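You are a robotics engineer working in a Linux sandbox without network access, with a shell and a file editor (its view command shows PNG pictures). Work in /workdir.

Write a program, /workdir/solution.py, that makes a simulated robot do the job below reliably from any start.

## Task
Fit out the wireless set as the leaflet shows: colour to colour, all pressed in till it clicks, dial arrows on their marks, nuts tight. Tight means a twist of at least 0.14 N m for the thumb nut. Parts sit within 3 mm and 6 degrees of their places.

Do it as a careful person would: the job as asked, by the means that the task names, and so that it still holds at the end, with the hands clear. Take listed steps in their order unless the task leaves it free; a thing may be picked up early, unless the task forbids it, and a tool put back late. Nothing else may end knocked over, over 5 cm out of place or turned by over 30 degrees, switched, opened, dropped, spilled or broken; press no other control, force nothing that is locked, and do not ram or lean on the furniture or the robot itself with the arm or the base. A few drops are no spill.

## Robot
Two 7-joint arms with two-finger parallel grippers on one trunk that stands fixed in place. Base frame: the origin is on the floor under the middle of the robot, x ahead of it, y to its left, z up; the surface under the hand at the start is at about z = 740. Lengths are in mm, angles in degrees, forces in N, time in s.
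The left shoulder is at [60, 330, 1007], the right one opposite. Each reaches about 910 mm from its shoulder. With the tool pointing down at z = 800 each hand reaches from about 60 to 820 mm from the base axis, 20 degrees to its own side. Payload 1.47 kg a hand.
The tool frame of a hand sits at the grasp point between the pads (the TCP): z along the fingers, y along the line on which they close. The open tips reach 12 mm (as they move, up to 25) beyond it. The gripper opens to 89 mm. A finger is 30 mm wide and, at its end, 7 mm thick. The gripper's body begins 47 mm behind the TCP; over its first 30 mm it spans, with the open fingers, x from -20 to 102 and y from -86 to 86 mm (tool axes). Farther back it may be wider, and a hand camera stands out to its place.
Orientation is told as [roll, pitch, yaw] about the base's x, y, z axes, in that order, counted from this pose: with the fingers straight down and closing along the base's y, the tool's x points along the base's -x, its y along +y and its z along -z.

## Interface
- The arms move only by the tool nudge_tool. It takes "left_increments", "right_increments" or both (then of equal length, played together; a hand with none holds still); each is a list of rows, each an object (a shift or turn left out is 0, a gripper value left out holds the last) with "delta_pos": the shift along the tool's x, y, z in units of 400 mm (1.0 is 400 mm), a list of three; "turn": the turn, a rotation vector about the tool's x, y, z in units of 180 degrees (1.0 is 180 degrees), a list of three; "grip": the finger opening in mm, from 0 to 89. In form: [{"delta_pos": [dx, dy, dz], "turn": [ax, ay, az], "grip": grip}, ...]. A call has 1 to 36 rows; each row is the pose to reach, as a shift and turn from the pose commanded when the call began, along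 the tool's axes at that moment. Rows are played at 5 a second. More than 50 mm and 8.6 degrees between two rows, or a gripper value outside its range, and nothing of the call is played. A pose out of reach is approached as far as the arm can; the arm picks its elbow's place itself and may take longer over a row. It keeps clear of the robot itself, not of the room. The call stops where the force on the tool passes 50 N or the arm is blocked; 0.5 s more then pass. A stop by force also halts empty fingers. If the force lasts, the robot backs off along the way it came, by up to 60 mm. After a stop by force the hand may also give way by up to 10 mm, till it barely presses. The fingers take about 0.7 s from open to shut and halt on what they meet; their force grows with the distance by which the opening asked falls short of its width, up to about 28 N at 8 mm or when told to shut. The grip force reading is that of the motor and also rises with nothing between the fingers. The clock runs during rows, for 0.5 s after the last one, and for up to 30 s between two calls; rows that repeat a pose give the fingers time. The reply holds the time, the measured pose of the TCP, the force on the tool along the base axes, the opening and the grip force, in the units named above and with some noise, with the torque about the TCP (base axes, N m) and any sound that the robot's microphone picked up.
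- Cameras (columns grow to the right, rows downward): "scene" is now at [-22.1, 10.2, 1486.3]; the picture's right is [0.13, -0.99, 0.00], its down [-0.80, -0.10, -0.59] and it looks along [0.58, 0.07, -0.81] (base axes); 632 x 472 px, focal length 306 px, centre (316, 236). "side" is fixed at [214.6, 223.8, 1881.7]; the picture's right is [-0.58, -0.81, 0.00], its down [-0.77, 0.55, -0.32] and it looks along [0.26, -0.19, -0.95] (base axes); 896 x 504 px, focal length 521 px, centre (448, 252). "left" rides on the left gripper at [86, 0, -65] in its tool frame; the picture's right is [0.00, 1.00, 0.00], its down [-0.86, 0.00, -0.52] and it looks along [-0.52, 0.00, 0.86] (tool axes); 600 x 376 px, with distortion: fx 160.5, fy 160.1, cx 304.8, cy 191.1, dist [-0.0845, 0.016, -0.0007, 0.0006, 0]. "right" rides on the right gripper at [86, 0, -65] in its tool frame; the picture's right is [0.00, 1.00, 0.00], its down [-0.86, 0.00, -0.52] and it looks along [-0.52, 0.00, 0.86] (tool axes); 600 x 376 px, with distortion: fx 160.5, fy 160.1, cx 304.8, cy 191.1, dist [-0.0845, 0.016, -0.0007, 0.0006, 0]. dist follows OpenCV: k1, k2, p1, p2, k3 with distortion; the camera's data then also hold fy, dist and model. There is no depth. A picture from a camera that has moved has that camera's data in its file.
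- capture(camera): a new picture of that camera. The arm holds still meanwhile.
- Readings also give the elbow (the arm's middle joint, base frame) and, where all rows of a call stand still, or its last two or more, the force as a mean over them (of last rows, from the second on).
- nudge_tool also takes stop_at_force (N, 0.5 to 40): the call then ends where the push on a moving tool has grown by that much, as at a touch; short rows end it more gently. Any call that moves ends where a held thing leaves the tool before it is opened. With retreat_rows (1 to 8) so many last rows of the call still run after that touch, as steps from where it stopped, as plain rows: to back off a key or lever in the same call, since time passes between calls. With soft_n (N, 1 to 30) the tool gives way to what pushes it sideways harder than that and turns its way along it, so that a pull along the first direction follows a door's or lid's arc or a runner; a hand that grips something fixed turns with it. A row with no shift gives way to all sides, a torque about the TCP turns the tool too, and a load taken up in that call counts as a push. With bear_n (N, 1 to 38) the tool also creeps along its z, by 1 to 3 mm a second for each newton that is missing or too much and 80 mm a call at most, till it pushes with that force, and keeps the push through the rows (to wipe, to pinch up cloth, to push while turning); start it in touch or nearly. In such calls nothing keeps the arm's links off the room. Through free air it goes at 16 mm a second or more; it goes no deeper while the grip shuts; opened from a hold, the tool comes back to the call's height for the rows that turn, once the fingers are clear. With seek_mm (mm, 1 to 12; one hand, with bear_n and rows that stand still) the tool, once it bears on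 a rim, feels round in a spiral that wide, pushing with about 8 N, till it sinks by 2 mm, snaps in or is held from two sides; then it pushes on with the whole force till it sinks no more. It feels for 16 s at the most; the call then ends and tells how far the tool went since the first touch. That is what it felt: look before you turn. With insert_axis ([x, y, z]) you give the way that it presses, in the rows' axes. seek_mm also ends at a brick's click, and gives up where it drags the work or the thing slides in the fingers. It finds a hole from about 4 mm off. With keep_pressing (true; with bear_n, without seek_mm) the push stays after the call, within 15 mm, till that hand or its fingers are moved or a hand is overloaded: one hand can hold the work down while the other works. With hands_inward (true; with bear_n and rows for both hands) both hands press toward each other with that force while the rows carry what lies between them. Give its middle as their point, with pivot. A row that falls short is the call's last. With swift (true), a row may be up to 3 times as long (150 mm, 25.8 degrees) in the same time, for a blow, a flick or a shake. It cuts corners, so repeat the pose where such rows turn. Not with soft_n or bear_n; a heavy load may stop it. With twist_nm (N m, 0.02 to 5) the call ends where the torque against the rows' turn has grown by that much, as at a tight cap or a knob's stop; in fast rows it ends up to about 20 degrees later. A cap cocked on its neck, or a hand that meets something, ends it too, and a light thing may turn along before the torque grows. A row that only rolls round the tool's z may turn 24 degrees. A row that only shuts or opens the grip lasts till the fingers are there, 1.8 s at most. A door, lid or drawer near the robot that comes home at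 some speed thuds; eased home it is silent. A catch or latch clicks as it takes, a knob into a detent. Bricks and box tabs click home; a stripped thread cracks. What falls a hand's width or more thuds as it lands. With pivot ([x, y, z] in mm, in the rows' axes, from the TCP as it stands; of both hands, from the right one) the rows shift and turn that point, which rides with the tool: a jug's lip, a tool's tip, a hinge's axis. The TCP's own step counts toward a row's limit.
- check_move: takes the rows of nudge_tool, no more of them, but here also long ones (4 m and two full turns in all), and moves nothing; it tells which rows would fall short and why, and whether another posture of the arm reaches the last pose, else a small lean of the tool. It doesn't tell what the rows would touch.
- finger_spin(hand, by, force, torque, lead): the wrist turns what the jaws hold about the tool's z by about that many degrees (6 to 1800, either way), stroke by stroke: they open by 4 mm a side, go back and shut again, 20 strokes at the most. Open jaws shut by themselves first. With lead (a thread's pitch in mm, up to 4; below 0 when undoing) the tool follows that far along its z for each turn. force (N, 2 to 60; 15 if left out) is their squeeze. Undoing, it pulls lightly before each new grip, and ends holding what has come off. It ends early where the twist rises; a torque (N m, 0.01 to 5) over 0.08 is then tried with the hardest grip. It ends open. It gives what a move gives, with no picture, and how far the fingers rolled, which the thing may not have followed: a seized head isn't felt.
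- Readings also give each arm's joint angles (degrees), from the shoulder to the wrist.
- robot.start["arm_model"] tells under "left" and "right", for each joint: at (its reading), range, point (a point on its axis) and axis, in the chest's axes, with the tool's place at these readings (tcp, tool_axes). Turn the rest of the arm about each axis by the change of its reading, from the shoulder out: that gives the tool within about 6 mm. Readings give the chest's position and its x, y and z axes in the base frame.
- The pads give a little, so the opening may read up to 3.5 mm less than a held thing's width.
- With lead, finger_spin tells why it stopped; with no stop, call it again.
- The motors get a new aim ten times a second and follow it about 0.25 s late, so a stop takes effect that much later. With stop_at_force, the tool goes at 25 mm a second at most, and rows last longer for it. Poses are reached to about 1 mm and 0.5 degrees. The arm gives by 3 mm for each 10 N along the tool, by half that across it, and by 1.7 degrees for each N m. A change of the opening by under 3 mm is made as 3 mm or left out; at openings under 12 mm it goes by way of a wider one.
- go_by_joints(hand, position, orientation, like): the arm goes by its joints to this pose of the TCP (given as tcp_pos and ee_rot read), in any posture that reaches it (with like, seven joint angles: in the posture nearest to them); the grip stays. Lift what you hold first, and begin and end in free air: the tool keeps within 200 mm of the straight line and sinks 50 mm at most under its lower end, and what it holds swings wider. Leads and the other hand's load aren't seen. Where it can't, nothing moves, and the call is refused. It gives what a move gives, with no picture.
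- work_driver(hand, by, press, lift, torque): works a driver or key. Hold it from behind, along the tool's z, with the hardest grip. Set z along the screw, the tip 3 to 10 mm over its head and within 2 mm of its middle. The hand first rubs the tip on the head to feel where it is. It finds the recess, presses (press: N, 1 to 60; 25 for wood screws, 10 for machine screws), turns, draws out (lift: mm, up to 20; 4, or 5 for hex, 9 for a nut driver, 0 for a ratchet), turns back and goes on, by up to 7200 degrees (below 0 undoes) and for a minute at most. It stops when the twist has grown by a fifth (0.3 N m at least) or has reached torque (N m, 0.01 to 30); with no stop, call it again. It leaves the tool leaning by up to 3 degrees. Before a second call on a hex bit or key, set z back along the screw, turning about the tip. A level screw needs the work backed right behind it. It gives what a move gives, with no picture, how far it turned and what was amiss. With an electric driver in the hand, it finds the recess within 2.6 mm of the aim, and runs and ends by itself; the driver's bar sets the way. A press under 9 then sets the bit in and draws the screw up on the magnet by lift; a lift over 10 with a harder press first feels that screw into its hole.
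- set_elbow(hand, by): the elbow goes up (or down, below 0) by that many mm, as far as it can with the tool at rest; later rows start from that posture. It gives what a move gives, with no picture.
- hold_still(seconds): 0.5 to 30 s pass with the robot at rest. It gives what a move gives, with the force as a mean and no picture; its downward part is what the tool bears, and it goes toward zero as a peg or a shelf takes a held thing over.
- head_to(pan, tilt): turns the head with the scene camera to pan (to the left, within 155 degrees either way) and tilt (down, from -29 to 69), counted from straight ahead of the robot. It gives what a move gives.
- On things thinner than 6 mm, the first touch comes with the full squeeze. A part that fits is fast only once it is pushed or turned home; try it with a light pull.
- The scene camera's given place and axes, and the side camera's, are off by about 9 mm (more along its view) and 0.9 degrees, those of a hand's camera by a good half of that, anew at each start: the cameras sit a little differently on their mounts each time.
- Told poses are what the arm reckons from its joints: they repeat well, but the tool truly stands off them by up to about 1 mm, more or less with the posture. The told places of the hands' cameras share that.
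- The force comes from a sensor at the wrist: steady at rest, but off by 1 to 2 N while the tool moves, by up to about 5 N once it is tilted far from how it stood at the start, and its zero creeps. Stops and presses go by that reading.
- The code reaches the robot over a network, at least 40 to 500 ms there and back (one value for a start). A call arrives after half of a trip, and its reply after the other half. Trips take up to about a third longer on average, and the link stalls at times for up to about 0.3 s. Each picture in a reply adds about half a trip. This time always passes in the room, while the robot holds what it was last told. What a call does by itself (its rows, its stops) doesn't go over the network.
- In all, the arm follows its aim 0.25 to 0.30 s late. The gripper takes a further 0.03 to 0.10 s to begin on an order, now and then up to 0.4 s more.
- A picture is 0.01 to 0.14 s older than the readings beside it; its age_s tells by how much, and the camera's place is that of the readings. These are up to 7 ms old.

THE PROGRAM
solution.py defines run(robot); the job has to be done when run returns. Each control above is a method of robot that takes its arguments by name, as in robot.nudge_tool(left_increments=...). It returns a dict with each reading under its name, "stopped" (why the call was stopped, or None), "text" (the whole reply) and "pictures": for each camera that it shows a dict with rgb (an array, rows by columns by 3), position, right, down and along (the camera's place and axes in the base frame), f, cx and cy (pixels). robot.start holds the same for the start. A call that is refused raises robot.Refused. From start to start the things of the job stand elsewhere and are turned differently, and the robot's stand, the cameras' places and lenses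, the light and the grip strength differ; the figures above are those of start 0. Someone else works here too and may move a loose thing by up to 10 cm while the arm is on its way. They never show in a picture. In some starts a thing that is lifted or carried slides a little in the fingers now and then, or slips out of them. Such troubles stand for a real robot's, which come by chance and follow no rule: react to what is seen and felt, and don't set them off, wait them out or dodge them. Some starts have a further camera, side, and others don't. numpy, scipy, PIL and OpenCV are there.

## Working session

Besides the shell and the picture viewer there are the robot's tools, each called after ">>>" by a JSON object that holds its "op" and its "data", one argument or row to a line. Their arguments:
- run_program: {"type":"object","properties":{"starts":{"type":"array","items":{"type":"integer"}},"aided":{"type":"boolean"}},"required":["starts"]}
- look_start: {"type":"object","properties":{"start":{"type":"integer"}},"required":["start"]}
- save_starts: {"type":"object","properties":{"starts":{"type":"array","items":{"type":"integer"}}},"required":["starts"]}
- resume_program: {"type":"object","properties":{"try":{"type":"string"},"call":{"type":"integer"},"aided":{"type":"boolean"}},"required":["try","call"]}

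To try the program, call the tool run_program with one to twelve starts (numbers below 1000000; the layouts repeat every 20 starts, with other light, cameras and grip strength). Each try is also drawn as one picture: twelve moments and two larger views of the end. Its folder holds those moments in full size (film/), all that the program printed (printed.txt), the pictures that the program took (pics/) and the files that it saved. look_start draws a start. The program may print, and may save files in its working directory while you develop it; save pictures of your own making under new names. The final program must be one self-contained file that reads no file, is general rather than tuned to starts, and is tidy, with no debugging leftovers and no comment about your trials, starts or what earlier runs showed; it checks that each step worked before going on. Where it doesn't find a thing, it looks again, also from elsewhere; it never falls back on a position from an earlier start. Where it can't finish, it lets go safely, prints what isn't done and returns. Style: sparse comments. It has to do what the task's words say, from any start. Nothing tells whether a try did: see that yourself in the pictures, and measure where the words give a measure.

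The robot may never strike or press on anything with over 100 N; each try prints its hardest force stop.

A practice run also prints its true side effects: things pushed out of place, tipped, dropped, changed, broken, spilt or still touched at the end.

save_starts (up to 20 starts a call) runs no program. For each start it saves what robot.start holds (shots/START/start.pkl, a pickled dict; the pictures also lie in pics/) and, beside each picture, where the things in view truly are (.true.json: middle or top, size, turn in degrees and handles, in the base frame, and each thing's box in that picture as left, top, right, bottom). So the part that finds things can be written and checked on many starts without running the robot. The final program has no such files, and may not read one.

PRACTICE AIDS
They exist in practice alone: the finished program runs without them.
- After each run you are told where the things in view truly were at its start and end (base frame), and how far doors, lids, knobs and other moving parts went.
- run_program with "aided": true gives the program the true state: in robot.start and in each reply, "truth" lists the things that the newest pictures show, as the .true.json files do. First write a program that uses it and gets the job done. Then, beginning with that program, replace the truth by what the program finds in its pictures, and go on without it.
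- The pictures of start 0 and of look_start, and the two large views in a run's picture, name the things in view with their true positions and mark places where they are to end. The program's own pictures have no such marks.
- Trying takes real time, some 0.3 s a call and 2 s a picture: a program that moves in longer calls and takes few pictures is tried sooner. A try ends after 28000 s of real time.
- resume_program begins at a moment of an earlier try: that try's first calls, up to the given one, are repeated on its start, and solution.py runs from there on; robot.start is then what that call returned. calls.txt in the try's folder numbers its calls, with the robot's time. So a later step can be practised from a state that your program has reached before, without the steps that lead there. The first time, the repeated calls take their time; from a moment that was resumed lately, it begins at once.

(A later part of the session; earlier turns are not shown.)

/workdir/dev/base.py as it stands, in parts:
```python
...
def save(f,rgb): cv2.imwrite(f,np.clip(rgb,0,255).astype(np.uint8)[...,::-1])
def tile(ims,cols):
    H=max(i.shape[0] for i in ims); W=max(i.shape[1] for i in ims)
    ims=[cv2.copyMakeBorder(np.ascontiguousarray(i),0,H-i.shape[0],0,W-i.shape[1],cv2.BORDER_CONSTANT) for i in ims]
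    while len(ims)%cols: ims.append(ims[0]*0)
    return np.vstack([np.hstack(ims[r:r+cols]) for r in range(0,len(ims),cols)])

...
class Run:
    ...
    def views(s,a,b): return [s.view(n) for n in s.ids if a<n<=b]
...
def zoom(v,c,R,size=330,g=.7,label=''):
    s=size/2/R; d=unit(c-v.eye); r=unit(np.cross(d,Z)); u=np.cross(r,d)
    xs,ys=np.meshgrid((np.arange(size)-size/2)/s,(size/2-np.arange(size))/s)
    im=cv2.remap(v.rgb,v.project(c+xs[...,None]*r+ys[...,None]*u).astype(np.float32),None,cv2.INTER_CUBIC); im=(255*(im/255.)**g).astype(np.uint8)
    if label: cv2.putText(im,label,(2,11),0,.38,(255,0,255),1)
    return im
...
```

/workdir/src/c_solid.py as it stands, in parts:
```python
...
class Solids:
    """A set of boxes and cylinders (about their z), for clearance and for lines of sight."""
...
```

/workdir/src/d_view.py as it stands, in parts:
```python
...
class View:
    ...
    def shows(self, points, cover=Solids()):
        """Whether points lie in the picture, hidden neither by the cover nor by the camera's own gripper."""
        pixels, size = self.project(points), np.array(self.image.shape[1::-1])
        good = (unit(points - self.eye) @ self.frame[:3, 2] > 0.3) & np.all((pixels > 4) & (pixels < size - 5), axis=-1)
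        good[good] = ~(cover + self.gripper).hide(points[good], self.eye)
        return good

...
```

>>> {"op": "run_program", "data": {
  "starts": [700,702,703,706,707,709,710,711,712,714,717,719],
  "aided": true
}}

```text
start 700: the program ran to its end; ended at 3025 s after 1487 calls; force stops 1, the hardest at 50 N; side effects: none; picture: runs/016_start700/film.png
truly, at the start (base frame, mm): wireless case middle [508.0, 53.0, 792.0], turned 90.0 degrees; copper link middle [440.0, -250.0, 766.0], turned -90.0 degrees; thumb nut middle [365.0, 408.0, 747.0], turned 150.0 degrees; thumb nut middle [611.0, 492.0, 763.0], turned -133.0 degrees; resistor cartridge middle [504.0, -305.0, 766.0], turned -90.0 degrees; small knob middle [356.0, -215.0, 751.0], turned -126.0 degrees; small knob middle [366.0, -330.0, 751.0], turned 70.0 degrees; tuning dial middle [578.0, -248.0, 767.0], turned 24.0 degrees; tuning dial middle [511.0, -394.0, 751.0], turned 64.0 degrees; red plug middle [512.0, 601.0, 747.0], turned 6.0 degrees; yellow plug middle [439.0, 574.0, 747.0], turned 122.0 degrees; green coil middle [680.0, -250.0, 792.0], turned -90.0 degrees; red coil middle [680.0, -312.0, 788.0], turned -90.0 degrees; cream coil middle [714.0, 98.0, 749.0], turned 29.0 degrees; silver valve middle [594.0, 405.0, 775.0], turned -72.0 degrees; blue valve middle [558.0, 276.0, 759.0], turned -88.0 degrees
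truly, at the end (base frame, mm): wireless case middle [508.0, 53.0, 792.0], turned 90.0 degrees; copper link middle [503.0, 178.0, 829.0], turned 90.0 degrees; thumb nut middle [504.0, 213.0, 839.0], turned 64.0 degrees; thumb nut middle [504.0, 143.0, 839.0], turned -173.0 degrees; resistor cartridge middle [503.0, 76.0, 828.0], turned 90.0 degrees; small knob middle [584.0, 216.0, 832.0], turned 37.0 degrees; small knob middle [583.0, 8.0, 832.0], turned 25.0 degrees; tuning dial middle [583.0, 78.0, 832.0], turned 90.0 degrees; tuning dial middle [584.0, 153.0, 832.0], turned 89.0 degrees; red plug middle [582.0, -112.0, 838.0], turned 141.0 degrees; yellow plug middle [582.0, -77.0, 838.0], turned -78.0 degrees; blue plug middle [582.0, -42.0, 838.0], turned 43.0 degrees; green coil middle [502.0, -102.0, 867.0], turned 89.0 degrees; red coil middle [502.0, -42.0, 863.0], turned -92.0 degrees; cream coil middle [503.0, 18.0, 860.0], turned 90.0 degrees; silver valve middle [430.0, -81.0, 865.0], turned 91.0 degrees

start 702: the program ran to its end; ended at 1933 s after 1000 calls; force stops 0; side effects: none; picture: runs/016_start702/film.png
truly, at the start (base frame, mm): wireless case middle [493.0, 178.0, 792.0], turned 84.0 degrees; copper link middle [440.0, -150.0, 766.0], turned -90.0 degrees; thumb nut middle [464.0, 513.0, 763.0], turned -76.0 degrees; thumb nut middle [562.0, 652.0, 747.0], turned 100.0 degrees; resistor cartridge middle [503.0, -205.0, 766.0], turned -90.0 degrees; small knob middle [675.0, 73.0, 751.0], turned -100.0 degrees; small knob middle [712.0, -22.0, 751.0], turned 132.0 degrees; tuning dial middle [654.0, -295.0, 751.0], turned -18.0 degrees; tuning dial middle [568.0, -252.0, 765.0], turned 179.0 degrees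; red plug middle [695.0, 312.0, 747.0], turned 15.0 degrees; yellow plug middle [698.0, 640.0, 747.0], turned 123.0 degrees; blue plug middle [505.0, 642.0, 747.0], turned 163.0 degrees; green coil middle [680.0, -150.0, 792.0], turned -90.0 degrees; red coil middle [680.0, -212.0, 788.0], turned -90.0 degrees; cream coil middle [695.0, 162.0, 749.0], turned -53.0 degrees; silver valve middle [611.0, 656.0, 759.0], turned 147.0 degrees
truly, at the end (base frame, mm): wireless case middle [493.0, 178.0, 792.0], turned 84.0 degrees; copper link middle [501.0, 302.0, 829.0], turned -96.0 degrees; thumb nut middle [498.0, 268.0, 839.0], turned -124.0 degrees; thumb nut middle [506.0, 338.0, 839.0], turned -3.0 degrees; resistor cartridge middle [491.0, 201.0, 828.0], turned 84.0 degrees; small knob middle [563.0, 125.0, 832.0], turned -88.0 degrees; small knob middle [586.0, 332.0, 832.0], turned 180.0 degrees; tuning dial middle [570.0, 195.0, 832.0], turned 83.0 degrees; tuning dial middle [579.0, 269.0, 832.0], turned 85.0 degrees; red plug middle [549.0, 6.0, 839.0], turned 146.0 degrees; yellow plug middle [553.0, 41.0, 838.0], turned -153.0 degrees; blue plug middle [557.0, 75.0, 839.0], turned 0.0 degrees; green coil middle [471.0, 25.0, 867.0], turned -96.0 degrees; red coil middle [477.0, 84.0, 863.0], turned -96.0 degrees; cream coil middle [484.0, 144.0, 860.0], turned 83.0 degrees; silver valve middle [420.0, 232.0, 864.0], turned 86.0 degrees

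start 703: the program ran to its end; ended at 2304 s after 1330 calls; force stops 0; side effects: none; picture: runs/016_start703/film.png
truly, at the start (base frame, mm): wireless case middle [643.0, 165.0, 792.0], turned -87.0 degrees; copper link middle [490.0, -150.0, 766.0], turned -90.0 degrees; thumb nut middle [676.0, 417.0, 763.0], turned -9.0 degrees; thumb nut middle [462.0, 227.0, 747.0], turned 51.0 degrees; resistor cartridge middle [553.0, -205.0, 766.0], turned -90.0 degrees; small knob middle [424.0, -12.0, 751.0], turned -48.0 degrees; small knob middle [516.0, -281.0, 751.0], turned 157.0 degrees; tuning dial middle [626.0, -164.0, 767.0], turned -62.0 degrees; tuning dial middle [680.0, -275.0, 759.0], turned -104.0 degrees; red plug middle [436.0, 517.0, 747.0], turned 162.0 degrees; yellow plug middle [419.0, 468.0, 747.0], turned -151.0 degrees; blue plug middle [434.0, 314.0, 747.0], turned -124.0 degrees; green coil middle [730.0, -150.0, 792.0], turned -90.0 degrees; red coil middle [730.0, -212.0, 788.0], turned -90.0 degrees; cream coil middle [577.0, -300.0, 749.0], turned -91.0 degrees; silver valve middle [496.0, 438.0, 775.0], turned 108.0 degrees
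truly, at the end (base frame, mm): wireless case middle [643.0, 165.0, 792.0], turned -87.0 degrees; copper link middle [653.0, 41.0, 829.0], turned -88.0 degrees; thumb nut middle [652.0, 76.0, 839.0], turned -62.0 degrees; thumb nut middle [655.0, 6.0, 839.0], turned 98.0 degrees; resistor cartridge middle [649.0, 143.0, 828.0], turned -87.0 degrees; small knob middle [566.0, 207.0, 832.0], turned -9.0 degrees; small knob middle [576.0, -1.0, 832.0], turned -143.0 degrees; tuning dial middle [569.0, 137.0, 832.0], turned -88.0 degrees; tuning dial middle [573.0, 62.0, 832.0], turned -87.0 degrees; red plug middle [561.0, 327.0, 838.0], turned 118.0 degrees; yellow plug middle [563.0, 292.0, 838.0], turned 144.0 degrees; blue plug middle [564.0, 257.0, 838.0], turned -132.0 degrees; green coil middle [641.0, 320.0, 867.0], turned -88.0 degrees; red coil middle [644.0, 260.0, 863.0], turned -87.0 degrees; cream coil middle [647.0, 200.0, 860.0], turned -88.0 degrees; silver valve middle [723.0, 123.0, 864.0], turned -85.0 degrees

start 706: the program ran to its end; ended at 2680 s after 1212 calls; force stops 0; side effects: none; picture: runs/016_start706/film.png
truly, at the start (base frame, mm): wireless case middle [487.0, 92.0, 792.0], turned 88.0 degrees; copper link middle [388.0, -271.0, 766.0], turned -91.0 degrees; thumb nut middle [365.0, 458.0, 763.0], turned -121.0 degrees; thumb nut middle [313.0, 162.0, 747.0], turned 85.0 degrees; resistor cartridge middle [451.0, -327.0, 766.0], turned -91.0 degrees; small knob middle [622.0, -384.0, 751.0], turned -94.0 degrees; small knob middle [452.0, -397.0, 752.0], turned -11.0 degrees; tuning dial middle [534.0, -225.0, 767.0], turned -126.0 degrees; tuning dial middle [540.0, -409.0, 751.0], turned -114.0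 degrees; red plug middle [487.0, 554.0, 747.0], turned 61.0 degrees; yellow plug middle [668.0, 76.0, 747.0], turned -77.0 degrees; blue plug middle [312.0, 374.0, 747.0], turned -168.0 degrees; green coil middle [628.0, -274.0, 792.0], turned -91.0 degrees; red coil middle [627.0, -336.0, 788.0], turned -91.0 degrees; cream coil middle [668.0, -121.0, 749.0], turned -59.0 degrees; silver valve middle [404.0, 545.0, 759.0], turned -73.0 degrees
truly, at the end (base frame, mm): wireless case middle [487.0, 92.0, 792.0], turned 88.0 degrees; copper link middle [486.0, 218.0, 829.0], turned -92.0 degrees; thumb nut middle [488.0, 252.0, 839.0], turned 143.0 degrees; thumb nut middle [486.0, 182.0, 839.0], turned -47.0 degrees; resistor cartridge middle [483.0, 114.0, 828.0], turned -92.0 degrees; small knob middle [560.0, 44.0, 832.0], turned -67.0 degrees; small knob middle [568.0, 252.0, 832.0], turned 171.0 degrees; tuning dial middle [563.0, 114.0, 832.0], turned 87.0 degrees; tuning dial middle [566.0, 189.0, 832.0], turned 88.0 degrees; red plug middle [555.0, -76.0, 838.0], turned 128.0 degrees; yellow plug middle [557.0, -41.0, 838.0], turned 177.0 degrees; blue plug middle [558.0, -6.0, 838.0], turned 157.0 degrees; green coil middle [476.0, -62.0, 867.0], turned 87.0 degrees; red coil middle [478.0, -2.0, 863.0], turned -92.0 degrees; cream coil middle [481.0, 57.0, 860.0], turned 87.0 degrees; silver valve middle [404.0, -40.0, 865.0], turned 85.0 degrees

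start 707: the program ran to its end; ended at 3411 s after 1683 calls; force stops 0; side effects: none; picture: runs/016_start707/film.png
truly, at the start (base frame, mm): wireless case middle [495.0, 230.0, 792.0], turned -90.0 degrees; copper link middle [326.0, -90.0, 766.0], turned -92.0 degrees; thumb nut middle [332.0, 268.0, 747.0], turned 100.0 degrees; thumb nut middle [267.0, 347.0, 747.0], turned 120.0 degrees; resistor cartridge middle [388.0, -147.0, 766.0], turned -92.0 degrees; small knob middle [310.0, 77.0, 751.0], turned 80.0 degrees; small knob middle [409.0, -228.0, 751.0], turned -24.0 degrees; tuning dial middle [412.0, -32.0, 767.0], turned 17.0 degrees; tuning dial middle [291.0, -200.0, 762.0], turned -133.0 degrees; red plug middle [326.0, 192.0, 747.0], turned -59.0 degrees; yellow plug middle [607.0, 434.0, 747.0], turned 81.0 degrees; blue plug middle [620.0, 679.0, 747.0], turned -159.0 degrees; green coil middle [566.0, -98.0, 792.0], turned -92.0 degrees; red coil middle [564.0, -160.0, 788.0], turned -92.0 degrees; cream coil middle [568.0, -36.0, 784.0], turned -92.0 degrees; silver valve middle [322.0, 672.0, 766.0], turned 124.0 degrees
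truly, at the end (base frame, mm): wireless case middle [495.0, 230.0, 792.0], turned -90.0 degrees; copper link middle [501.0, 105.0, 829.0], turned 90.0 degrees; thumb nut middle [500.0, 70.0, 839.0], turned -11.0 degrees; thumb nut middle [500.0, 140.0, 839.0], turned 142.0 degrees; resistor cartridge middle [500.0, 209.0, 828.0], turned -90.0 degrees; small knob middle [420.0, 275.0, 832.0], turned 96.0 degrees; small knob middle [420.0, 67.0, 832.0], turned -15.0 degrees; tuning dial middle [420.0, 130.0, 832.0], turned -90.0 degrees; tuning dial middle [420.0, 205.0, 832.0], turned -91.0 degrees; red plug middle [420.0, 395.0, 838.0], turned -65.0 degrees; yellow plug middle [420.0, 360.0, 838.0], turned 167.0 degrees; blue plug middle [420.0, 325.0, 838.0], turned -178.0 degrees; green coil middle [500.0, 385.0, 867.0], turned -91.0 degrees; red coil middle [500.0, 325.0, 863.0], turned 89.0 degrees; cream coil middle [500.0, 265.0, 860.0], turned -90.0 degrees; silver valve middle [574.0, 365.0, 864.0], turned -91.0 degrees

start 709: the program ran to its end; ended at 1941 s after 1032 calls; force stops 0; side effects: none; picture: runs/016_start709/film.png
truly, at the start (base frame, mm): wireless case middle [578.0, 36.0, 792.0], turned -92.0 degrees; copper link middle [438.0, -295.0, 766.0], turned -91.0 degrees; thumb nut middle [424.0, 277.0, 763.0], turned 37.0 degrees; thumb nut middle [367.0, 372.0, 747.0], turned -120.0 degrees; resistor cartridge middle [501.0, -351.0, 766.0], turned -91.0 degrees; small knob middle [388.0, -212.0, 751.0], turned 12.0 degrees; small knob middle [379.0, -19.0, 751.0], turned -123.0 degrees; tuning dial middle [563.0, -235.0, 767.0], turned -90.0 degrees; tuning dial middle [684.0, -222.0, 767.0], turned 135.0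 degrees; red plug middle [363.0, 286.0, 747.0], turned -134.0 degrees; yellow plug middle [579.0, 510.0, 747.0], turned 48.0 degrees; blue plug middle [520.0, 524.0, 747.0], turned -72.0 degrees; green coil middle [678.0, -298.0, 792.0], turned -91.0 degrees; red coil middle [678.0, -360.0, 788.0], turned -91.0 degrees; cream coil middle [694.0, -421.0, 749.0], turned -16.0 degrees; silver valve middle [486.0, 420.0, 775.0], turned -111.0 degrees
truly, at the end (base frame, mm): wireless case middle [578.0, 36.0, 792.0], turned -92.0 degrees; copper link middle [579.0, -89.0, 829.0], turned -92.0 degrees; thumb nut middle [578.0, -124.0, 839.0], turned -89.0 degrees; thumb nut middle [580.0, -54.0, 839.0], turned -115.0 degrees; resistor cartridge middle [582.0, 14.0, 828.0], turned 88.0 degrees; small knob middle [498.0, -125.0, 832.0], turned 17.0 degrees; small knob middle [504.0, 83.0, 832.0], turned -115.0 degrees; tuning dial middle [502.0, 13.0, 832.0], turned -91.0 degrees; tuning dial middle [500.0, -62.0, 832.0], turned -93.0 degrees; red plug middle [507.0, 203.0, 838.0], turned 26.0 degrees; yellow plug middle [506.0, 168.0, 838.0], turned 139.0 degrees; blue plug middle [505.0, 133.0, 838.0], turned -6.0 degrees; green coil middle [587.0, 191.0, 867.0], turned -92.0 degrees; red coil middle [585.0, 131.0, 863.0], turned -92.0 degrees; cream coil middle [584.0, 71.0, 860.0], turned 88.0 degrees; silver valve middle [654.0, -11.0, 864.0], turned -89.0 degrees

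start 710: the program ran to its end; ended at 2506 s after 1403 calls; force stops 0; side effects: none; picture: runs/016_start710/film.png
truly, at the start (base frame, mm): wireless case middle [595.0, 30.0, 792.0], turned -90.0 degrees; copper link middle [439.0, -283.0, 766.0], turned -99.0 degrees; thumb nut middle [412.0, 449.0, 763.0], turned -143.0 degrees; thumb nut middle [567.0, 446.0, 763.0], turned -56.0 degrees; resistor cartridge middle [493.0, -348.0, 766.0], turned -99.0 degrees; small knob middle [430.0, -110.0, 751.0], turned 47.0 degrees; small knob middle [429.0, -12.0, 751.0], turned -106.0 degrees; tuning dial middle [415.0, -389.0, 763.0], turned -116.0 degrees; tuning dial middle [599.0, -290.0, 767.0], turned 171.0 degrees; red plug middle [592.0, 243.0, 747.0], turned -24.0 degrees; yellow plug middle [407.0, 141.0, 747.0], turned -160.0 degrees; blue plug middle [378.0, 443.0, 747.0], turned 163.0 degrees; green coil middle [676.0, -322.0, 792.0], turned -99.0 degrees; red coil middle [666.0, -384.0, 788.0], turned -99.0 degrees; cream coil middle [647.0, -194.0, 772.0], turned -107.0 degrees; silver valve middle [628.0, 475.0, 766.0], turned 123.0 degrees
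truly, at the end (base frame, mm): wireless case middle [595.0, 30.0, 792.0], turned -90.0 degrees; copper link middle [599.0, -95.0, 829.0], turned -90.0 degrees; thumb nut middle [600.0, -130.0, 839.0], turned 110.0 degrees; thumb nut middle [600.0, -60.0, 839.0], turned -75.0 degrees; resistor cartridge middle [600.0, 8.0, 828.0], turned 90.0 degrees; small knob middle [520.0, -133.0, 832.0], turned 41.0 degrees; small knob middle [520.0, 75.0, 832.0], turned -81.0 degrees; tuning dial middle [520.0, -70.0, 832.0], turned -91.0 degrees; tuning dial middle [520.0, 5.0, 832.0], turned -92.0 degrees; red plug middle [520.0, 195.0, 838.0], turned 111.0 degrees; yellow plug middle [520.0, 160.0, 838.0], turned -128.0 degrees; blue plug middle [520.0, 125.0, 838.0], turned 37.0 degrees; green coil middle [600.0, 185.0, 867.0], turned -90.0 degrees; red coil middle [600.0, 125.0, 863.0], turned -90.0 degrees; cream coil middle [600.0, 65.0, 860.0], turned -91.0 degrees; silver valve middle [673.0, -15.0, 864.0], turned -88.0 degrees

start 711: the program ran to its end; ended at 1873 s after 981 calls; force stops 0; side effects: none; picture: runs/016_start711/film.png
truly, at the start (base frame, mm): wireless case middle [645.0, 180.0, 792.0], turned -90.0 degrees; copper link middle [481.0, -159.0, 766.0], turned -101.0 degrees; thumb nut middle [440.0, 442.0, 747.0], turned 47.0 degrees; thumb nut middle [528.0, 509.0, 763.0], turned 165.0 degrees; resistor cartridge middle [533.0, -225.0, 766.0], turned -101.0 degrees; small knob middle [680.0, -63.0, 752.0], turned 174.0 degrees; small knob middle [464.0, 20.0, 751.0], turned 81.0 degrees; tuning dial middle [472.0, -66.0, 767.0], turned -14.0 degrees; tuning dial middle [620.0, -206.0, 767.0], turned 12.0 degrees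; red plug middle [589.0, 395.0, 747.0], turned 18.0 degrees; yellow plug middle [464.0, 190.0, 747.0], turned 117.0 degrees; blue plug middle [479.0, 643.0, 747.0], turned -75.0 degrees; green coil middle [717.0, -205.0, 792.0], turned -101.0 degrees; red coil middle [706.0, -265.0, 788.0], turned -101.0 degrees; cream coil middle [471.0, 101.0, 749.0], turned 62.0 degrees; silver valve middle [563.0, 678.0, 759.0], turned -6.0 degrees
truly, at the end (base frame, mm): wireless case middle [645.0, 180.0, 792.0], turned -90.0 degrees; copper link middle [650.0, 56.0, 829.0], turned 90.0 degrees; thumb nut middle [650.0, 20.0, 839.0], turned -53.0 degrees; thumb nut middle [650.0, 90.0, 839.0], turned 15.0 degrees; resistor cartridge middle [650.0, 158.0, 828.0], turned -90.0 degrees; small knob middle [570.0, 17.0, 832.0], turned 19.0 degrees; small knob middle [570.0, 225.0, 832.0], turned 109.0 degrees; tuning dial middle [570.0, 155.0, 832.0], turned -91.0 degrees; tuning dial middle [570.0, 80.0, 832.0], turned -91.0 degrees; red plug middle [570.0, 345.0, 838.0], turned -172.0 degrees; yellow plug middle [570.0, 310.0, 838.0], turned -126.0 degrees; blue plug middle [570.0, 275.0, 839.0], turned 132.0 degrees; green coil middle [650.0, 335.0, 867.0], turned -90.0 degrees; red coil middle [650.0, 275.0, 863.0], turned 90.0 degrees; cream coil middle [650.0, 215.0, 860.0], turned 90.0 degrees; silver valve middle [722.0, 135.0, 865.0], turned -88.0 degrees

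start 712: the program ran to its end; ended at 2446 s after 1361 calls; force stops 0; side effects: none; picture: runs/016_start712/film.png
truly, at the start (base frame, mm): wireless case middle [445.0, 180.0, 792.0], turned -90.0 degrees; copper link middle [299.0, -135.0, 766.0], turned -90.0 degrees; thumb nut middle [263.0, 297.0, 747.0], turned 124.0 degrees; thumb nut middle [397.0, 533.0, 763.0], turned 151.0 degrees; resistor cartridge middle [363.0, -190.0, 766.0], turned -90.0 degrees; small knob middle [396.0, -277.0, 751.0], turned 27.0 degrees; small knob middle [291.0, 92.0, 751.0], turned -69.0 degrees; tuning dial middle [443.0, -122.0, 767.0], turned -109.0 degrees; tuning dial middle [301.0, -249.0, 761.0], turned 150.0 degrees; red plug middle [545.0, 405.0, 747.0], turned 68.0 degrees; yellow plug middle [244.0, 551.0, 747.0], turned 145.0 degrees; blue plug middle [374.0, 635.0, 747.0], turned 88.0 degrees; green coil middle [539.0, -136.0, 792.0], turned -90.0 degrees; red coil middle [539.0, -198.0, 788.0], turned -90.0 degrees; cream coil middle [506.0, -308.0, 749.0], turned 155.0 degrees; silver valve middle [548.0, 663.0, 759.0], turned -1.0 degrees
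truly, at the end (base frame, mm): wireless case middle [445.0, 180.0, 792.0], turned -90.0 degrees; copper link middle [449.0, 56.0, 829.0], turned -90.0 degrees; thumb nut middle [450.0, 90.0, 839.0], turned 90.0 degrees; thumb nut middle [450.0, 20.0, 839.0], turned 151.0 degrees; resistor cartridge middle [450.0, 159.0, 828.0], turned -90.0 degrees; small knob middle [370.0, 225.0, 832.0], turned 67.0 degrees; small knob middle [370.0, 17.0, 832.0], turned -73.0 degrees; tuning dial middle [370.0, 155.0, 832.0], turned -89.0 degrees; tuning dial middle [370.0, 80.0, 832.0], turned -91.0 degrees; red plug middle [370.0, 345.0, 838.0], turned -58.0 degrees; yellow plug middle [370.0, 310.0, 838.0], turned -62.0 degrees; blue plug middle [370.0, 275.0, 838.0], turned 86.0 degrees; green coil middle [450.0, 335.0, 867.0], turned 89.0 degrees; red coil middle [450.0, 275.0, 863.0], turned -91.0 degrees; cream coil middle [450.0, 215.0, 860.0], turned -91.0 degrees; silver valve middle [525.0, 315.0, 865.0], turned -88.0 degrees

start 714: the program ran to its end; ended at 4357 s after 2697 calls; force stops 2, the hardest at 50 N; side effects: wireless valve broken; picture: runs/016_start714/film.png
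truly, at the start (base frame, mm): wireless case middle [651.0, 172.0, 792.0], turned -90.0 degrees; copper link middle [500.0, -135.0, 766.0], turned -90.0 degrees; thumb nut middle [445.0, 584.0, 750.0], turned -146.0 degrees; thumb nut middle [518.0, 652.0, 747.0], turned -82.0 degrees; resistor cartridge middle [563.0, -190.0, 766.0], turned -90.0 degrees; small knob middle [616.0, -195.0, 767.0], turned 146.0 degrees; small knob middle [489.0, -289.0, 751.0], turned 149.0 degrees; tuning dial middle [451.0, -1.0, 751.0], turned 45.0 degrees; tuning dial middle [633.0, -86.0, 767.0], turned 144.0 degrees; red plug middle [594.0, 648.0, 747.0], turned -32.0 degrees; yellow plug middle [430.0, 511.0, 747.0], turned 153.0 degrees; blue plug middle [412.0, 600.0, 747.0], turned 91.0 degrees; green coil middle [740.0, -136.0, 792.0], turned -90.0 degrees; red coil middle [740.0, -198.0, 788.0], turned -90.0 degrees; cream coil middle [657.0, -306.0, 749.0], turned -117.0 degrees; silver valve middle [496.0, 508.0, 775.0], turned 31.0 degrees
truly, at the end (base frame, mm): wireless case middle [650.0, 172.0, 792.0], turned -90.0 degrees; copper link middle [656.0, 47.0, 829.0], turned -90.0 degrees; thumb nut middle [656.0, 12.0, 839.0], turned 45.0 degrees; thumb nut middle [656.0, 82.0, 839.0], turned 36.0 degrees; resistor cartridge middle [656.0, 151.0, 828.0], turned -90.0 degrees; small knob middle [576.0, 9.0, 832.0], turned 177.0 degrees; small knob middle [575.0, 217.0, 832.0], turned 35.0 degrees; tuning dial middle [576.0, 72.0, 832.0], turned -89.0 degrees; tuning dial middle [576.0, 147.0, 832.0], turned -90.0 degrees; red plug middle [575.0, 337.0, 838.0], turned 94.0 degrees; yellow plug middle [575.0, 302.0, 838.0], turned 138.0 degrees; blue plug middle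 [575.0, 267.0, 838.0], turned -166.0 degrees; green coil middle [655.0, 327.0, 867.0], turned -90.0 degrees; red coil middle [655.0, 267.0, 863.0], turned -91.0 degrees; cream coil middle [655.0, 207.0, 860.0], turned 89.0 degrees; silver valve middle [728.0, 308.0, 865.0], turned -89.0 degrees
Not done: silver valve

start 717: the program ran to its end; ended at 2667 s after 1417 calls; force stops 0; side effects: none; picture: runs/016_start717/film.png
truly, at the start (base frame, mm): wireless case middle [647.0, 85.0, 792.0], turned -90.0 degrees; copper link middle [501.0, -231.0, 766.0], turned -94.0 degrees; thumb nut middle [412.0, 358.0, 747.0], turned -85.0 degrees; thumb nut middle [468.0, 82.0, 747.0], turned -118.0 degrees; resistor cartridge middle [560.0, -290.0, 766.0], turned -94.0 degrees; small knob middle [450.0, -254.0, 752.0], turned 103.0 degrees; small knob middle [713.0, -407.0, 751.0], turned -38.0 degrees; tuning dial middle [638.0, -183.0, 767.0], turned 99.0 degrees; tuning dial middle [468.0, -37.0, 751.0], turned 173.0 degrees; red plug middle [484.0, 528.0, 747.0], turned 136.0 degrees; yellow plug middle [402.0, 183.0, 747.0], turned -129.0 degrees; blue plug middle [480.0, 264.0, 747.0], turned 139.0 degrees; green coil middle [740.0, -247.0, 792.0], turned -94.0 degrees; red coil middle [736.0, -309.0, 788.0], turned -94.0 degrees; cream coil middle [627.0, -377.0, 749.0], turned 8.0 degrees; silver valve middle [692.0, 594.0, 759.0], turned 156.0 degrees
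truly, at the end (base frame, mm): wireless case middle [647.0, 85.0, 792.0], turned -90.0 degrees; copper link middle [652.0, -40.0, 829.0], turned -90.0 degrees; thumb nut middle [653.0, -75.0, 839.0], turned 9.0 degrees; thumb nut middle [652.0, -5.0, 839.0], turned -45.0 degrees; resistor cartridge middle [652.0, 64.0, 828.0], turned 90.0 degrees; small knob middle [572.0, 130.0, 832.0], turned -47.0 degrees; small knob middle [573.0, -78.0, 832.0], turned -8.0 degrees; tuning dial middle [572.0, -15.0, 832.0], turned -90.0 degrees; tuning dial middle [572.0, 60.0, 832.0], turned -89.0 degrees; red plug middle [571.0, 250.0, 838.0], turned 49.0 degrees; yellow plug middle [402.0, 183.0, 747.0], turned -129.0 degrees; blue plug middle [571.0, 180.0, 838.0], turned 104.0 degrees; green coil middle [651.0, 240.0, 867.0], turned -91.0 degrees; red coil middle [651.0, 180.0, 863.0], turned -90.0 degrees; cream coil middle [652.0, 120.0, 860.0], turned -89.0 degrees; silver valve middle [724.0, 220.0, 864.0], turned -85.0 degrees
Not done: yellow plug

start 719: the program ran to its end; ended at 3381 s after 1630 calls; force stops 0; side effects: none; picture: runs/016_start719/film.png
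truly, at the start (base frame, mm): wireless case middle [642.0, 145.0, 792.0], turned -89.0 degrees; copper link middle [466.0, -187.0, 766.0], turned -92.0 degrees; thumb nut middle [413.0, 228.0, 747.0], turned 53.0 degrees; thumb nut middle [435.0, 94.0, 747.0], turned -73.0 degrees; resistor cartridge middle [528.0, -244.0, 766.0], turned -92.0 degrees; small knob middle [765.0, -95.0, 751.0], turned -4.0 degrees; small knob middle [480.0, 79.0, 751.0], turned 127.0 degrees; tuning dial middle [738.0, -349.0, 751.0], turned -157.0 degrees; tuning dial middle [614.0, -310.0, 760.0], turned 153.0 degrees; red plug middle [505.0, 566.0, 747.0], turned 92.0 degrees; yellow plug middle [410.0, 432.0, 747.0], turned 142.0 degrees; blue plug middle [423.0, 522.0, 747.0], turned -153.0 degrees; green coil middle [706.0, -194.0, 792.0], turned -92.0 degrees; red coil middle [705.0, -256.0, 788.0], turned -92.0 degrees; cream coil middle [622.0, -74.0, 776.0], turned 89.0 degrees; silver valve middle [496.0, 433.0, 775.0], turned 178.0 degrees
truly, at the end (base frame, mm): wireless case middle [642.0, 145.0, 792.0], turned -89.0 degrees; copper link middle [649.0, 20.0, 829.0], turned -89.0 degrees; thumb nut middle [649.0, 55.0, 839.0], turned 9.0 degrees; thumb nut middle [651.0, -15.0, 839.0], turned -52.0 degrees; resistor cartridge middle [648.0, 122.0, 828.0], turned -89.0 degrees; small knob middle [571.0, -20.0, 832.0], turned 26.0 degrees; small knob middle [566.0, 188.0, 832.0], turned 156.0 degrees; tuning dial middle [569.0, 43.0, 832.0], turned -91.0 degrees; tuning dial middle [568.0, 118.0, 832.0], turned -89.0 degrees; red plug middle [563.0, 308.0, 838.0], turned 47.0 degrees; yellow plug middle [564.0, 273.0, 838.0], turned 173.0 degrees; blue plug middle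 [565.0, 238.0, 838.0], turned -90.0 degrees; green coil middle [643.0, 300.0, 867.0], turned -89.0 degrees; red coil middle [645.0, 240.0, 863.0], turned -90.0 degrees; cream coil middle [646.0, 180.0, 860.0], turned 91.0 degrees; silver valve middle [722.0, 102.0, 865.0], turned -89.0 degrees
```

```bash
cd /workdir && python dev/sm.py 016 | cut -c1-900
```

```text
700 nut:miss@383,lost@415; blueP:lost@980,h,rest; blueP:lost@1194,rv,rv; silverV:rest; silverV:rest; orangeV:rest {'STRAYED': 24, 'REFUSED': 2, '~ out of reach': 1} END 06:43:37 cpu 172 rss 600 t 3025.3
702 yellowP:h,slip@699,h; silverV:rest; blueV:rest; silverV:rest {'STRAYED': 6, '~ no clear way': 1, 'REFUSED': 2} END 06:18:13 cpu 113 rss 599 t 1933.0
703 dial:h,rest,miss@624,miss@678,miss@732,rv,cant@833,cant@861,cant@889,rv; redP:h,again@1103; redC:again@1384,again@1407; silverV:rest; blueV:rest; silverV:rest; orangeV:rest {'~ out of reach': 1, 'STRAYED': 8, 'REFUSED': 9} END 06:31:43 cpu 145 rss 597 t 2303.8
706 yellowP:h,again@820,again@851,notin@856,rest,rest,rest,h; silverV:rest; blueV:rest; silverV:rest; orangeV:reach@1598,rest {'STRAYED': 5, 'REFUSED': 16, '~ out of reach': 1} END 06:37:44 cpu 140 rss 600 t 2680.1
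707 yellowP:miss@809; blueP:moved@987,lost@1019,h,slip@1058,rv; silverV:rest; blueV:h,rest,notin@1882,rest,rest; silverV:rest; orangeV:slip@2187,rest {'REFUSED': 9, 'STRAYED': 9, '~ out of reach': 4} END 06:56:03 cpu 191 rss 599 t 3410.8
709 nut:h,again@235; silverV:reach@1040,rest; blueV:rest; silverV:rest; orangeV:rest {'STRAYED': 4, '~ out of reach': 4, 'REFUSED': 6} END 06:21:31 cpu 123 rss 600 t 1941.0
710 nut:rest; redP:noroom@698,rest; blueP:lost@875,h; creamC:miss@1082,lost@1114,reach@1138,rv,miss@1218,miss@1253,lost@1286,rv,h; silverV:rest,rest; blueV:rest; orangeV:rest {'STRAYED': 7, 'REFUSED': 2, '~ out of reach': 1} END 06:44:13 cpu 144 rss 600 t 2505.8
711 blueP:h,again@766; silverV:rest; blueV:rest; silverV:rest; orangeV:rest {'~ out of reach': 1, 'STRAYED': 8, 'REFUSED': 7} END 06:20:03 cpu 108 rss 600 t 1873.3
712 link:again@150,again@171; silverV:rest,press,press,loose@1551; blueV:rest; silverV:rest; orangeV:rest {'REFUSED': 4, 'STRAYED': 8, '~ out of reach': 1, '~ no clear way': 1} END 06:38:40 cpu 135 rss 597 t 2445.6
714 nut:again@182,slip@188,again@266,again@287,notin@293,rest,again@379,again@398,notin@404,rest,again@487,again@506,notin@512,rest,rv,lost@636,rv,again@758,again@778,notin@784,rest,rv,again@935,again@954,notin@960,rest,again@1065,again@1097,notin@1103,rest,miss@1159,rv,lost@1260,rv; silverV:rest,press,press,loose@2320,notin@2619,rest; blueV:rest; silverV:lost@2876,rv,rv,rv,rv; orangeV:rest,rv,rv; nut:rv,rv,rv {'~ out of reach': 7, 'STRAYED': 11, 'REFUSED': 14} END 07:29:54 cpu 264 rss 599 t 4356.6
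717 knob:again@523,again@550,press; redP:rv,rv,rv; creamC:miss@1146,h; silverV:moved@1258,rest; blueV:rest; silverV:rest; orangeV:rest,rv,rv,rv {'STRAYED': 9, 'REFUSED': 2} END 06:37:22 cpu 152 rss 581 t 2667.1
719 link:moved@98; blueP:noroom@722,rest; creamC:moved@945,lost@983,lost@1019,rv,h; silverV:rest,rest; blueV:rest; silverV:notin@1690,rest,notin@2007,rest; orangeV:rest {'~ out of reach': 2, 'STRAYED': 10, 'REFUSED': 2} END 07:14:32 cpu 156 rss 600 t 3380.8
```

```bash
cd /workdir && sed -n 60,228p src/i_find.py; grep -n "yellow plug" runs/016_start717/log.txt | cut -c1-260 | head -8
```

```text
ANY_TURN = resting_turns((0, 22, 45, 68, 90, 112, 135, 158, 180), 22)
DIAL_TURNS = np.r_[spun(resting_turns((0, 22), 25), 24), resting_turns((70, 130, 180), 30)]
KINDS = {kind.name: kind for kind in [
    *[Kind(f"{paint} coil", coil_patches(paint, radius), (90, -90, 0), 0.45, round=False) for paint, radius in COIL_RADII.items()],
    *[Kind(f"{name} valve", [Patch(paint, 19, (32, 56), np.outer((4 + extra / 2, 18 + extra), Z), ANY_TURN)], (0, 82.5), 0.46)
      for name, paint, extra in (("blue", "blue", 0), ("orange", "orange", 12), ("silver", "mirror", 0))],
    Kind("link", [Patch("copper", 8, (8,), np.outer((-32, -16, 0, 16, 32), X), spin(Z, np.arange(0, 180, 10)))], (0,), 0.55, 8, False),
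    Kind("dial", [Patch("silver", 31, (8, 16), [-4 * Z], DIAL_TURNS)], (0, 180), 0.45),
    *[Kind(f"{paint} plug", [Patch(paint, 8, (8,), np.outer((0, 5, 10), Z), ANY_TURN)], (89, 180), 0.55) for paint, _, _ in PLUG_SOCKETS],
    Kind("nut", [Patch("brass", 10, (8,), [3 * Z], resting_turns((0, 45, 90, 135, 180), 45))], (0, 46, 90, 180), 0.55),
    Kind("knob", [Patch("cream", 12, (16,), [0 * Z], resting_turns((0, 45, 90, 135, 180), 30))], (0, 90, 180), 0.58),
    Kind("cartridge", [Patch("cream", 7, (8,), np.outer((-14, -7, 0, 7, 14), Z), resting_turns((90,), 12))], (90,), 0.5, 4)]}

HOLDERS = {"link": union(box((15 * side, 21 * side), (-15, 15), (-10, -2.4)) for side in (-1, 1)),
           "cartridge": union(box((-3, 10), (-10, 10), (17 * side, 29 * side)) for side in (-1, 1))}


@dataclass(eq=False)
class Part:
    kind: Kind
    frame: np.ndarray = None
    score: float = 0.0
    seat: "Seat" = None
    left_in: "Seat" = None
    socketed: bool = False
    troubles: int = 0
    fell_at: np.ndarray = None
    missed: list = field(default_factory=list)

    @property
    def solids(self):
        return Solids() if self.frame is None else self.kind.shape.solids.moved(self.frame)

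    def fall(self):
        self.frame, self.fell_at = None, self.frame[:3, 3]


def levelled(kind, frames):
    """Round parts spun about their axis till their y lies level."""
    return frames @ pose(spin(Z, np.degrees(np.arctan2(-frames[..., 2, 1], -frames[..., 2, 0])) * kind.round))


def gaps(kind, frames, ground):
    return ground.distance(carry(frames, kind.shape.hull)).min(axis=-1)


def settled(kind, frames, ground):
    """The nearest poses in which the part rests squarely."""
    ups = spin(Y, np.array(kind.rests))[:, 2] @ levelled(kind, frames)[:, :3, :3].swapaxes(1, 2)
    frames = pose(align(ups[np.arange(len(ups)), ups[..., 2].argmax(axis=1)], Z) @ frames[:, :3, :3], frames[:, :3, 3])
    gap = gaps(kind, frames, ground)
    return shifted(frames, np.outer(np.where(np.abs(gap - kind.raised) < np.abs(gap), kind.raised, 0) - gap, Z))


def match(kind, frames, views, cover, ground=None):
    """How well the views bear out each pose; less for one that floats above the ground or cuts into it."""
    score = np.sqrt(edge_score(kind.shape, frames, views, cover, 0.3) * skin_score(kind.shape, frames, views, cover))
    if ground is None:
        return score
    gap = gaps(kind, frames, ground)
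    return score / np.sqrt(1 + (np.minimum(gap + 0.7, 0) / 4) ** 2 + (np.maximum(gap - kind.raised - 1, 0) / 12) ** 2)


def best_views(views, place, cover, count):
    seeing = [view for view in views if view.shows(place[None] + 6 * Z, cover)[0]]
    return sorted(seeing, key=lambda view: np.linalg.norm(view.eye - place))[:count]


def hole_depth(frame, views, cover):
    """Above zero if the middle of a knob's underside looks darker than the ring about it, below zero if it looks plain."""
    middles, ring = carry(frame, np.r_[circle(6) * 1.2, [0 * Z]] - 11.3 * Z), carry(frame, circle(12) * 6.5 - 11.3 * Z)
    total = 0.0
    for view in views:
        facing = dot(unit(middles[-1] - view.eye), frame[:3, 2])
        if facing > 0.4 and view.shows(middles - frame[:3, 2], cover).all():
            dark = np.percentile(view.tones(view.project(ring))[0], 30) - view.tones(view.project(middles))[0].min()
            total += np.clip(dark - 0.2, -0.2, 0.4) * (facing * 150 / np.linalg.norm(middles[-1] - view.eye)) ** 2
    return total


def polish(kind, frames, views, cover, ground):
    """The best pose near these or their reverses, free or resting squarely, and its match."""
    free = refine(kind.shape, np.r_[frames, frames @ kind.flip], views, (4, 3, 2, 1.5), cover)
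    square = refine(kind.shape, settled(kind, free, ground), views, (3, 2, 1.5), cover, LEVEL)
    frames, props = np.r_[free, square], np.sum(ground.distances(carry(free, kind.shape.hull)).min(axis=1) < 2.5, axis=1)
    scores = match(kind, frames, views, cover, ground)
    pick = np.argmax(scores * np.r_[np.where(props > 1, 0.95, 0.8), np.ones(len(square))])
    best = frames[pick]
    if kind.name == "knob" and hole_depth(best @ REVERSE, views, cover) > hole_depth(best, views, cover):
        best = best @ REVERSE
    return best, scores[pick]


def fit_at(kind, patch, place, views, cover, ground):
    """The best pose of a kind of part whose patch is near this place, and its match."""
    cover, ground = cover.near(place, 130), ground.near(place, 80)
    views = best_views(views, place, cover, 6)
    if len(views) < 2:
        return pose(pos=place), 0.0
    frames = np.concatenate([pose(patch.turns, place - patch.turns @ anchor) for anchor in patch.anchors])
    frames = shifted(frames, np.outer(np.clip(-gaps(kind, frames, ground), -10, 10), Z))
    rough = skin_score(kind.shape, frames, views[:3], cover) + edge_score(kind.shape, frames, views[:3], cover, slack=2.5)
    rough /= 1 + (np.minimum(gaps(kind, frames, ground), 0) / 12) ** 2
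    frames = refine(kind.shape, frames[np.argsort(-rough)[:12]], views, (patch.radius / 4 + 4, 5, 4), cover)
    return polish(kind, frames[np.argsort(-match(kind, frames, views, cover, ground))[:3]], views, cover, ground)


def stands_out(layer, patch, step):
    """How much more of the paint lies within the patch's outline than about it and in its hole."""
    size = round(1.5 * patch.radius / step) + 1
    radii = np.hypot(*np.mgrid[-size:size + 1, -size:size + 1]) * step
    inner = ramp(patch.radius - radii, step) * ramp(radii - patch.hole, step) if patch.hole else ramp(patch.radius - radii, step)
    outer = ramp(radii - patch.radius - step, step) * (radii <= size * step) + 4 * (radii < patch.hole - step)
    return cv2.filter2D(layer, -1, inner / inner.sum() - outer / outer.sum())


def leads(kinds, views, room, low, high, step=4):
    """For each kind, the patches that stand out between the bounds, with their places, best first."""
    def on_wood(eye, points):
        behind = eye + (points - eye) * ((eye[2] - TABLE) / (eye[2] - points[:, 2:]))
        return (room.inside(behind) & (CASE.moved(room.case).distance(behind + 20 * Z) > 0)) | (points[:, 2] > PANEL)

    grid = level_grid(pose(pos=[*(low + high)[:2] / 2, 0]), *(high - low)[:2] / 2, 0, step)
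    grid[..., 2] = room.level(grid)
    likely = (grid[..., 2] <= high[2]) * np.where(room.back.distance(grid + Z) > 0, 1, 0.3)
    wanted, layers = {(height, patch.paint) for kind in kinds for patch in kind.patches for height in patch.heights}, {}
    for height, group in itertools.groupby(sorted(wanted), key=lambda item: item[0]):
        paints = [paint for _, paint in group]
        volume, weight = blend(views, grid + height * Z, painted(*paints), room.blocks().grown(-1), 340, on_wood)
        layers.update({(paint, height): volume[..., k] * (weight > 0.3) for k, paint in enumerate(paints)})
    found = {kind: [] for kind in kinds}
    for kind in kinds:
        for patch in kind.patches:
            score = np.array([stands_out(layers[patch.paint, height], patch, step) * likely for height in patch.heights])
            span = round(2 * patch.radius / step) + 1
            peaks = (score == ndimage.maximum_filter(score, (3, span, span))) & (score > 0.1)
            places = (grid + np.array(patch.heights)[:, None, None, None] * Z)[peaks]
            found[kind] += [(value, patch, place) for value, place in zip(score[peaks], places)]
    return {kind: [item[1:] for item in sorted(items, key=lambda item: -item[0])] for kind, items in found.items()}


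def find_parts(parts, others, views, room, low, high):
    """Give each of the parts the pose between the bounds that matches best: the sure ones first, then the doubtful."""
    kinds, missing = [kind for kind in KINDS.values() if any(part.kind is kind for part in parts)], list(parts)
    waiting, fits = leads(kinds, views, room, low, high), []
    taken, ground = union(part.solids for part in others), room.ground()

    def accept(kind, frame, score):
        nonlocal taken
        part = next((part for part in missing if part.kind is kind), None)
        if part and room.inside(frame[:3, 3], 4) and gaps(kind, frame, taken) > -4 and taken.distance(frame[:3, 3]) > 0:
            part.frame, part.score = frame, score
            taken += part.solids
            missing.remove(part)

    for tries in (2, 3, 5):
        for kind in kinds:
            for _ in range(tries):
                waiting[kind] = [(patch, place) for patch, place in waiting[kind] if taken.distance(place) > 2]
                if waiting[kind] and any(part.kind is kind for part in missing):
                    frame, score = fit_at(kind, *waiting[kind].pop(0), views, ground.grown(-1) + taken, ground + taken)
                    fits.append((kind, frame, score * room.belief(frame[:3, 3])))
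                    if fits[-1][2] > kind.sure:
                        accept(*fits.pop())
    for kind, frame, score in sorted(fits, key=lambda fit: -fit[2] / fit[0].sure):
        if score > 0.65 * kind.sure:
            accept(kind, frame, score)


130:  > find [<knob [ 714.7 -407.6  751.3] z[  0   0 100] x-0 s=0.41 | T-off [-1.7  0.6 -0.3] yaw=-38.0 tilt=0> <yellow plug None s=0.00 >] [v96 v98 v100 v102 v104]
131:  < find  [<knob [ 716.7 -414.   752. ] z[-95 -30   0] x-72 s=0.42 | T-off [-3.7  7.  -1. ] yaw=-38.0 tilt=0> <yellow plug None s=0.00 >] cpu 4.0
207:  > find [<yellow plug None s=0.00 >] [v158 v160 v162 v164 v166]
860: > find [<yellow plug None s=0.00 >] [v608 v610 v612 v614 v616]
911: > find [<yellow plug None s=0.00 >] [v658 v660 v662 v664 v666]
961: > find [<yellow plug None s=0.00 >] [v712 v714 v716 v718 v720]
1758: > find [<yellow plug None s=0.00 >] [v1258 v1261 v1263 v1265 v1267]
1795: > find [<yellow plug None s=0.00 >] [v1309 v1312 v1314 v1316 v1318]
```

```bash
cd /workdir && cat > dev/t92.py <<'E'
# zoom on a place in the views of a run: python dev/t92.py RUN x y z from to [R]
exec(open('/workdir/dev/base.py').read())
r=Run(sys.argv[1]); c=np.array(sys.argv[2:5],float); V=r.views(int(sys.argv[5]),int(sys.argv[6])); R=float(sys.argv[7]) if len(sys.argv)>7 else 50
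print('near',r.room.near,'far',r.room.far,'left',r.room.left,'right',r.room.right,'trays',r.room.trays[:,:2,3])
V=sorted([v for v in V if v.shows(c[None],Solids())[0]],key=lambda v:np.linalg.norm(v.eye-c))[:8]
save('/tmp/a.png',tile([zoom(v,c,R,250,label=f'v{v.n} d{np.linalg.norm(v.eye-c):.0f}') for v in V],4))
E
python dev/t92.py 016_start717 402 183 747 30 130
```

```text
near 401.1516148293574 far 793.0573654715694 left 681.4484359301325 right -428.5515640698674 trays [[ 613.91  411.06]
 [ 627.35 -239.32]]
```

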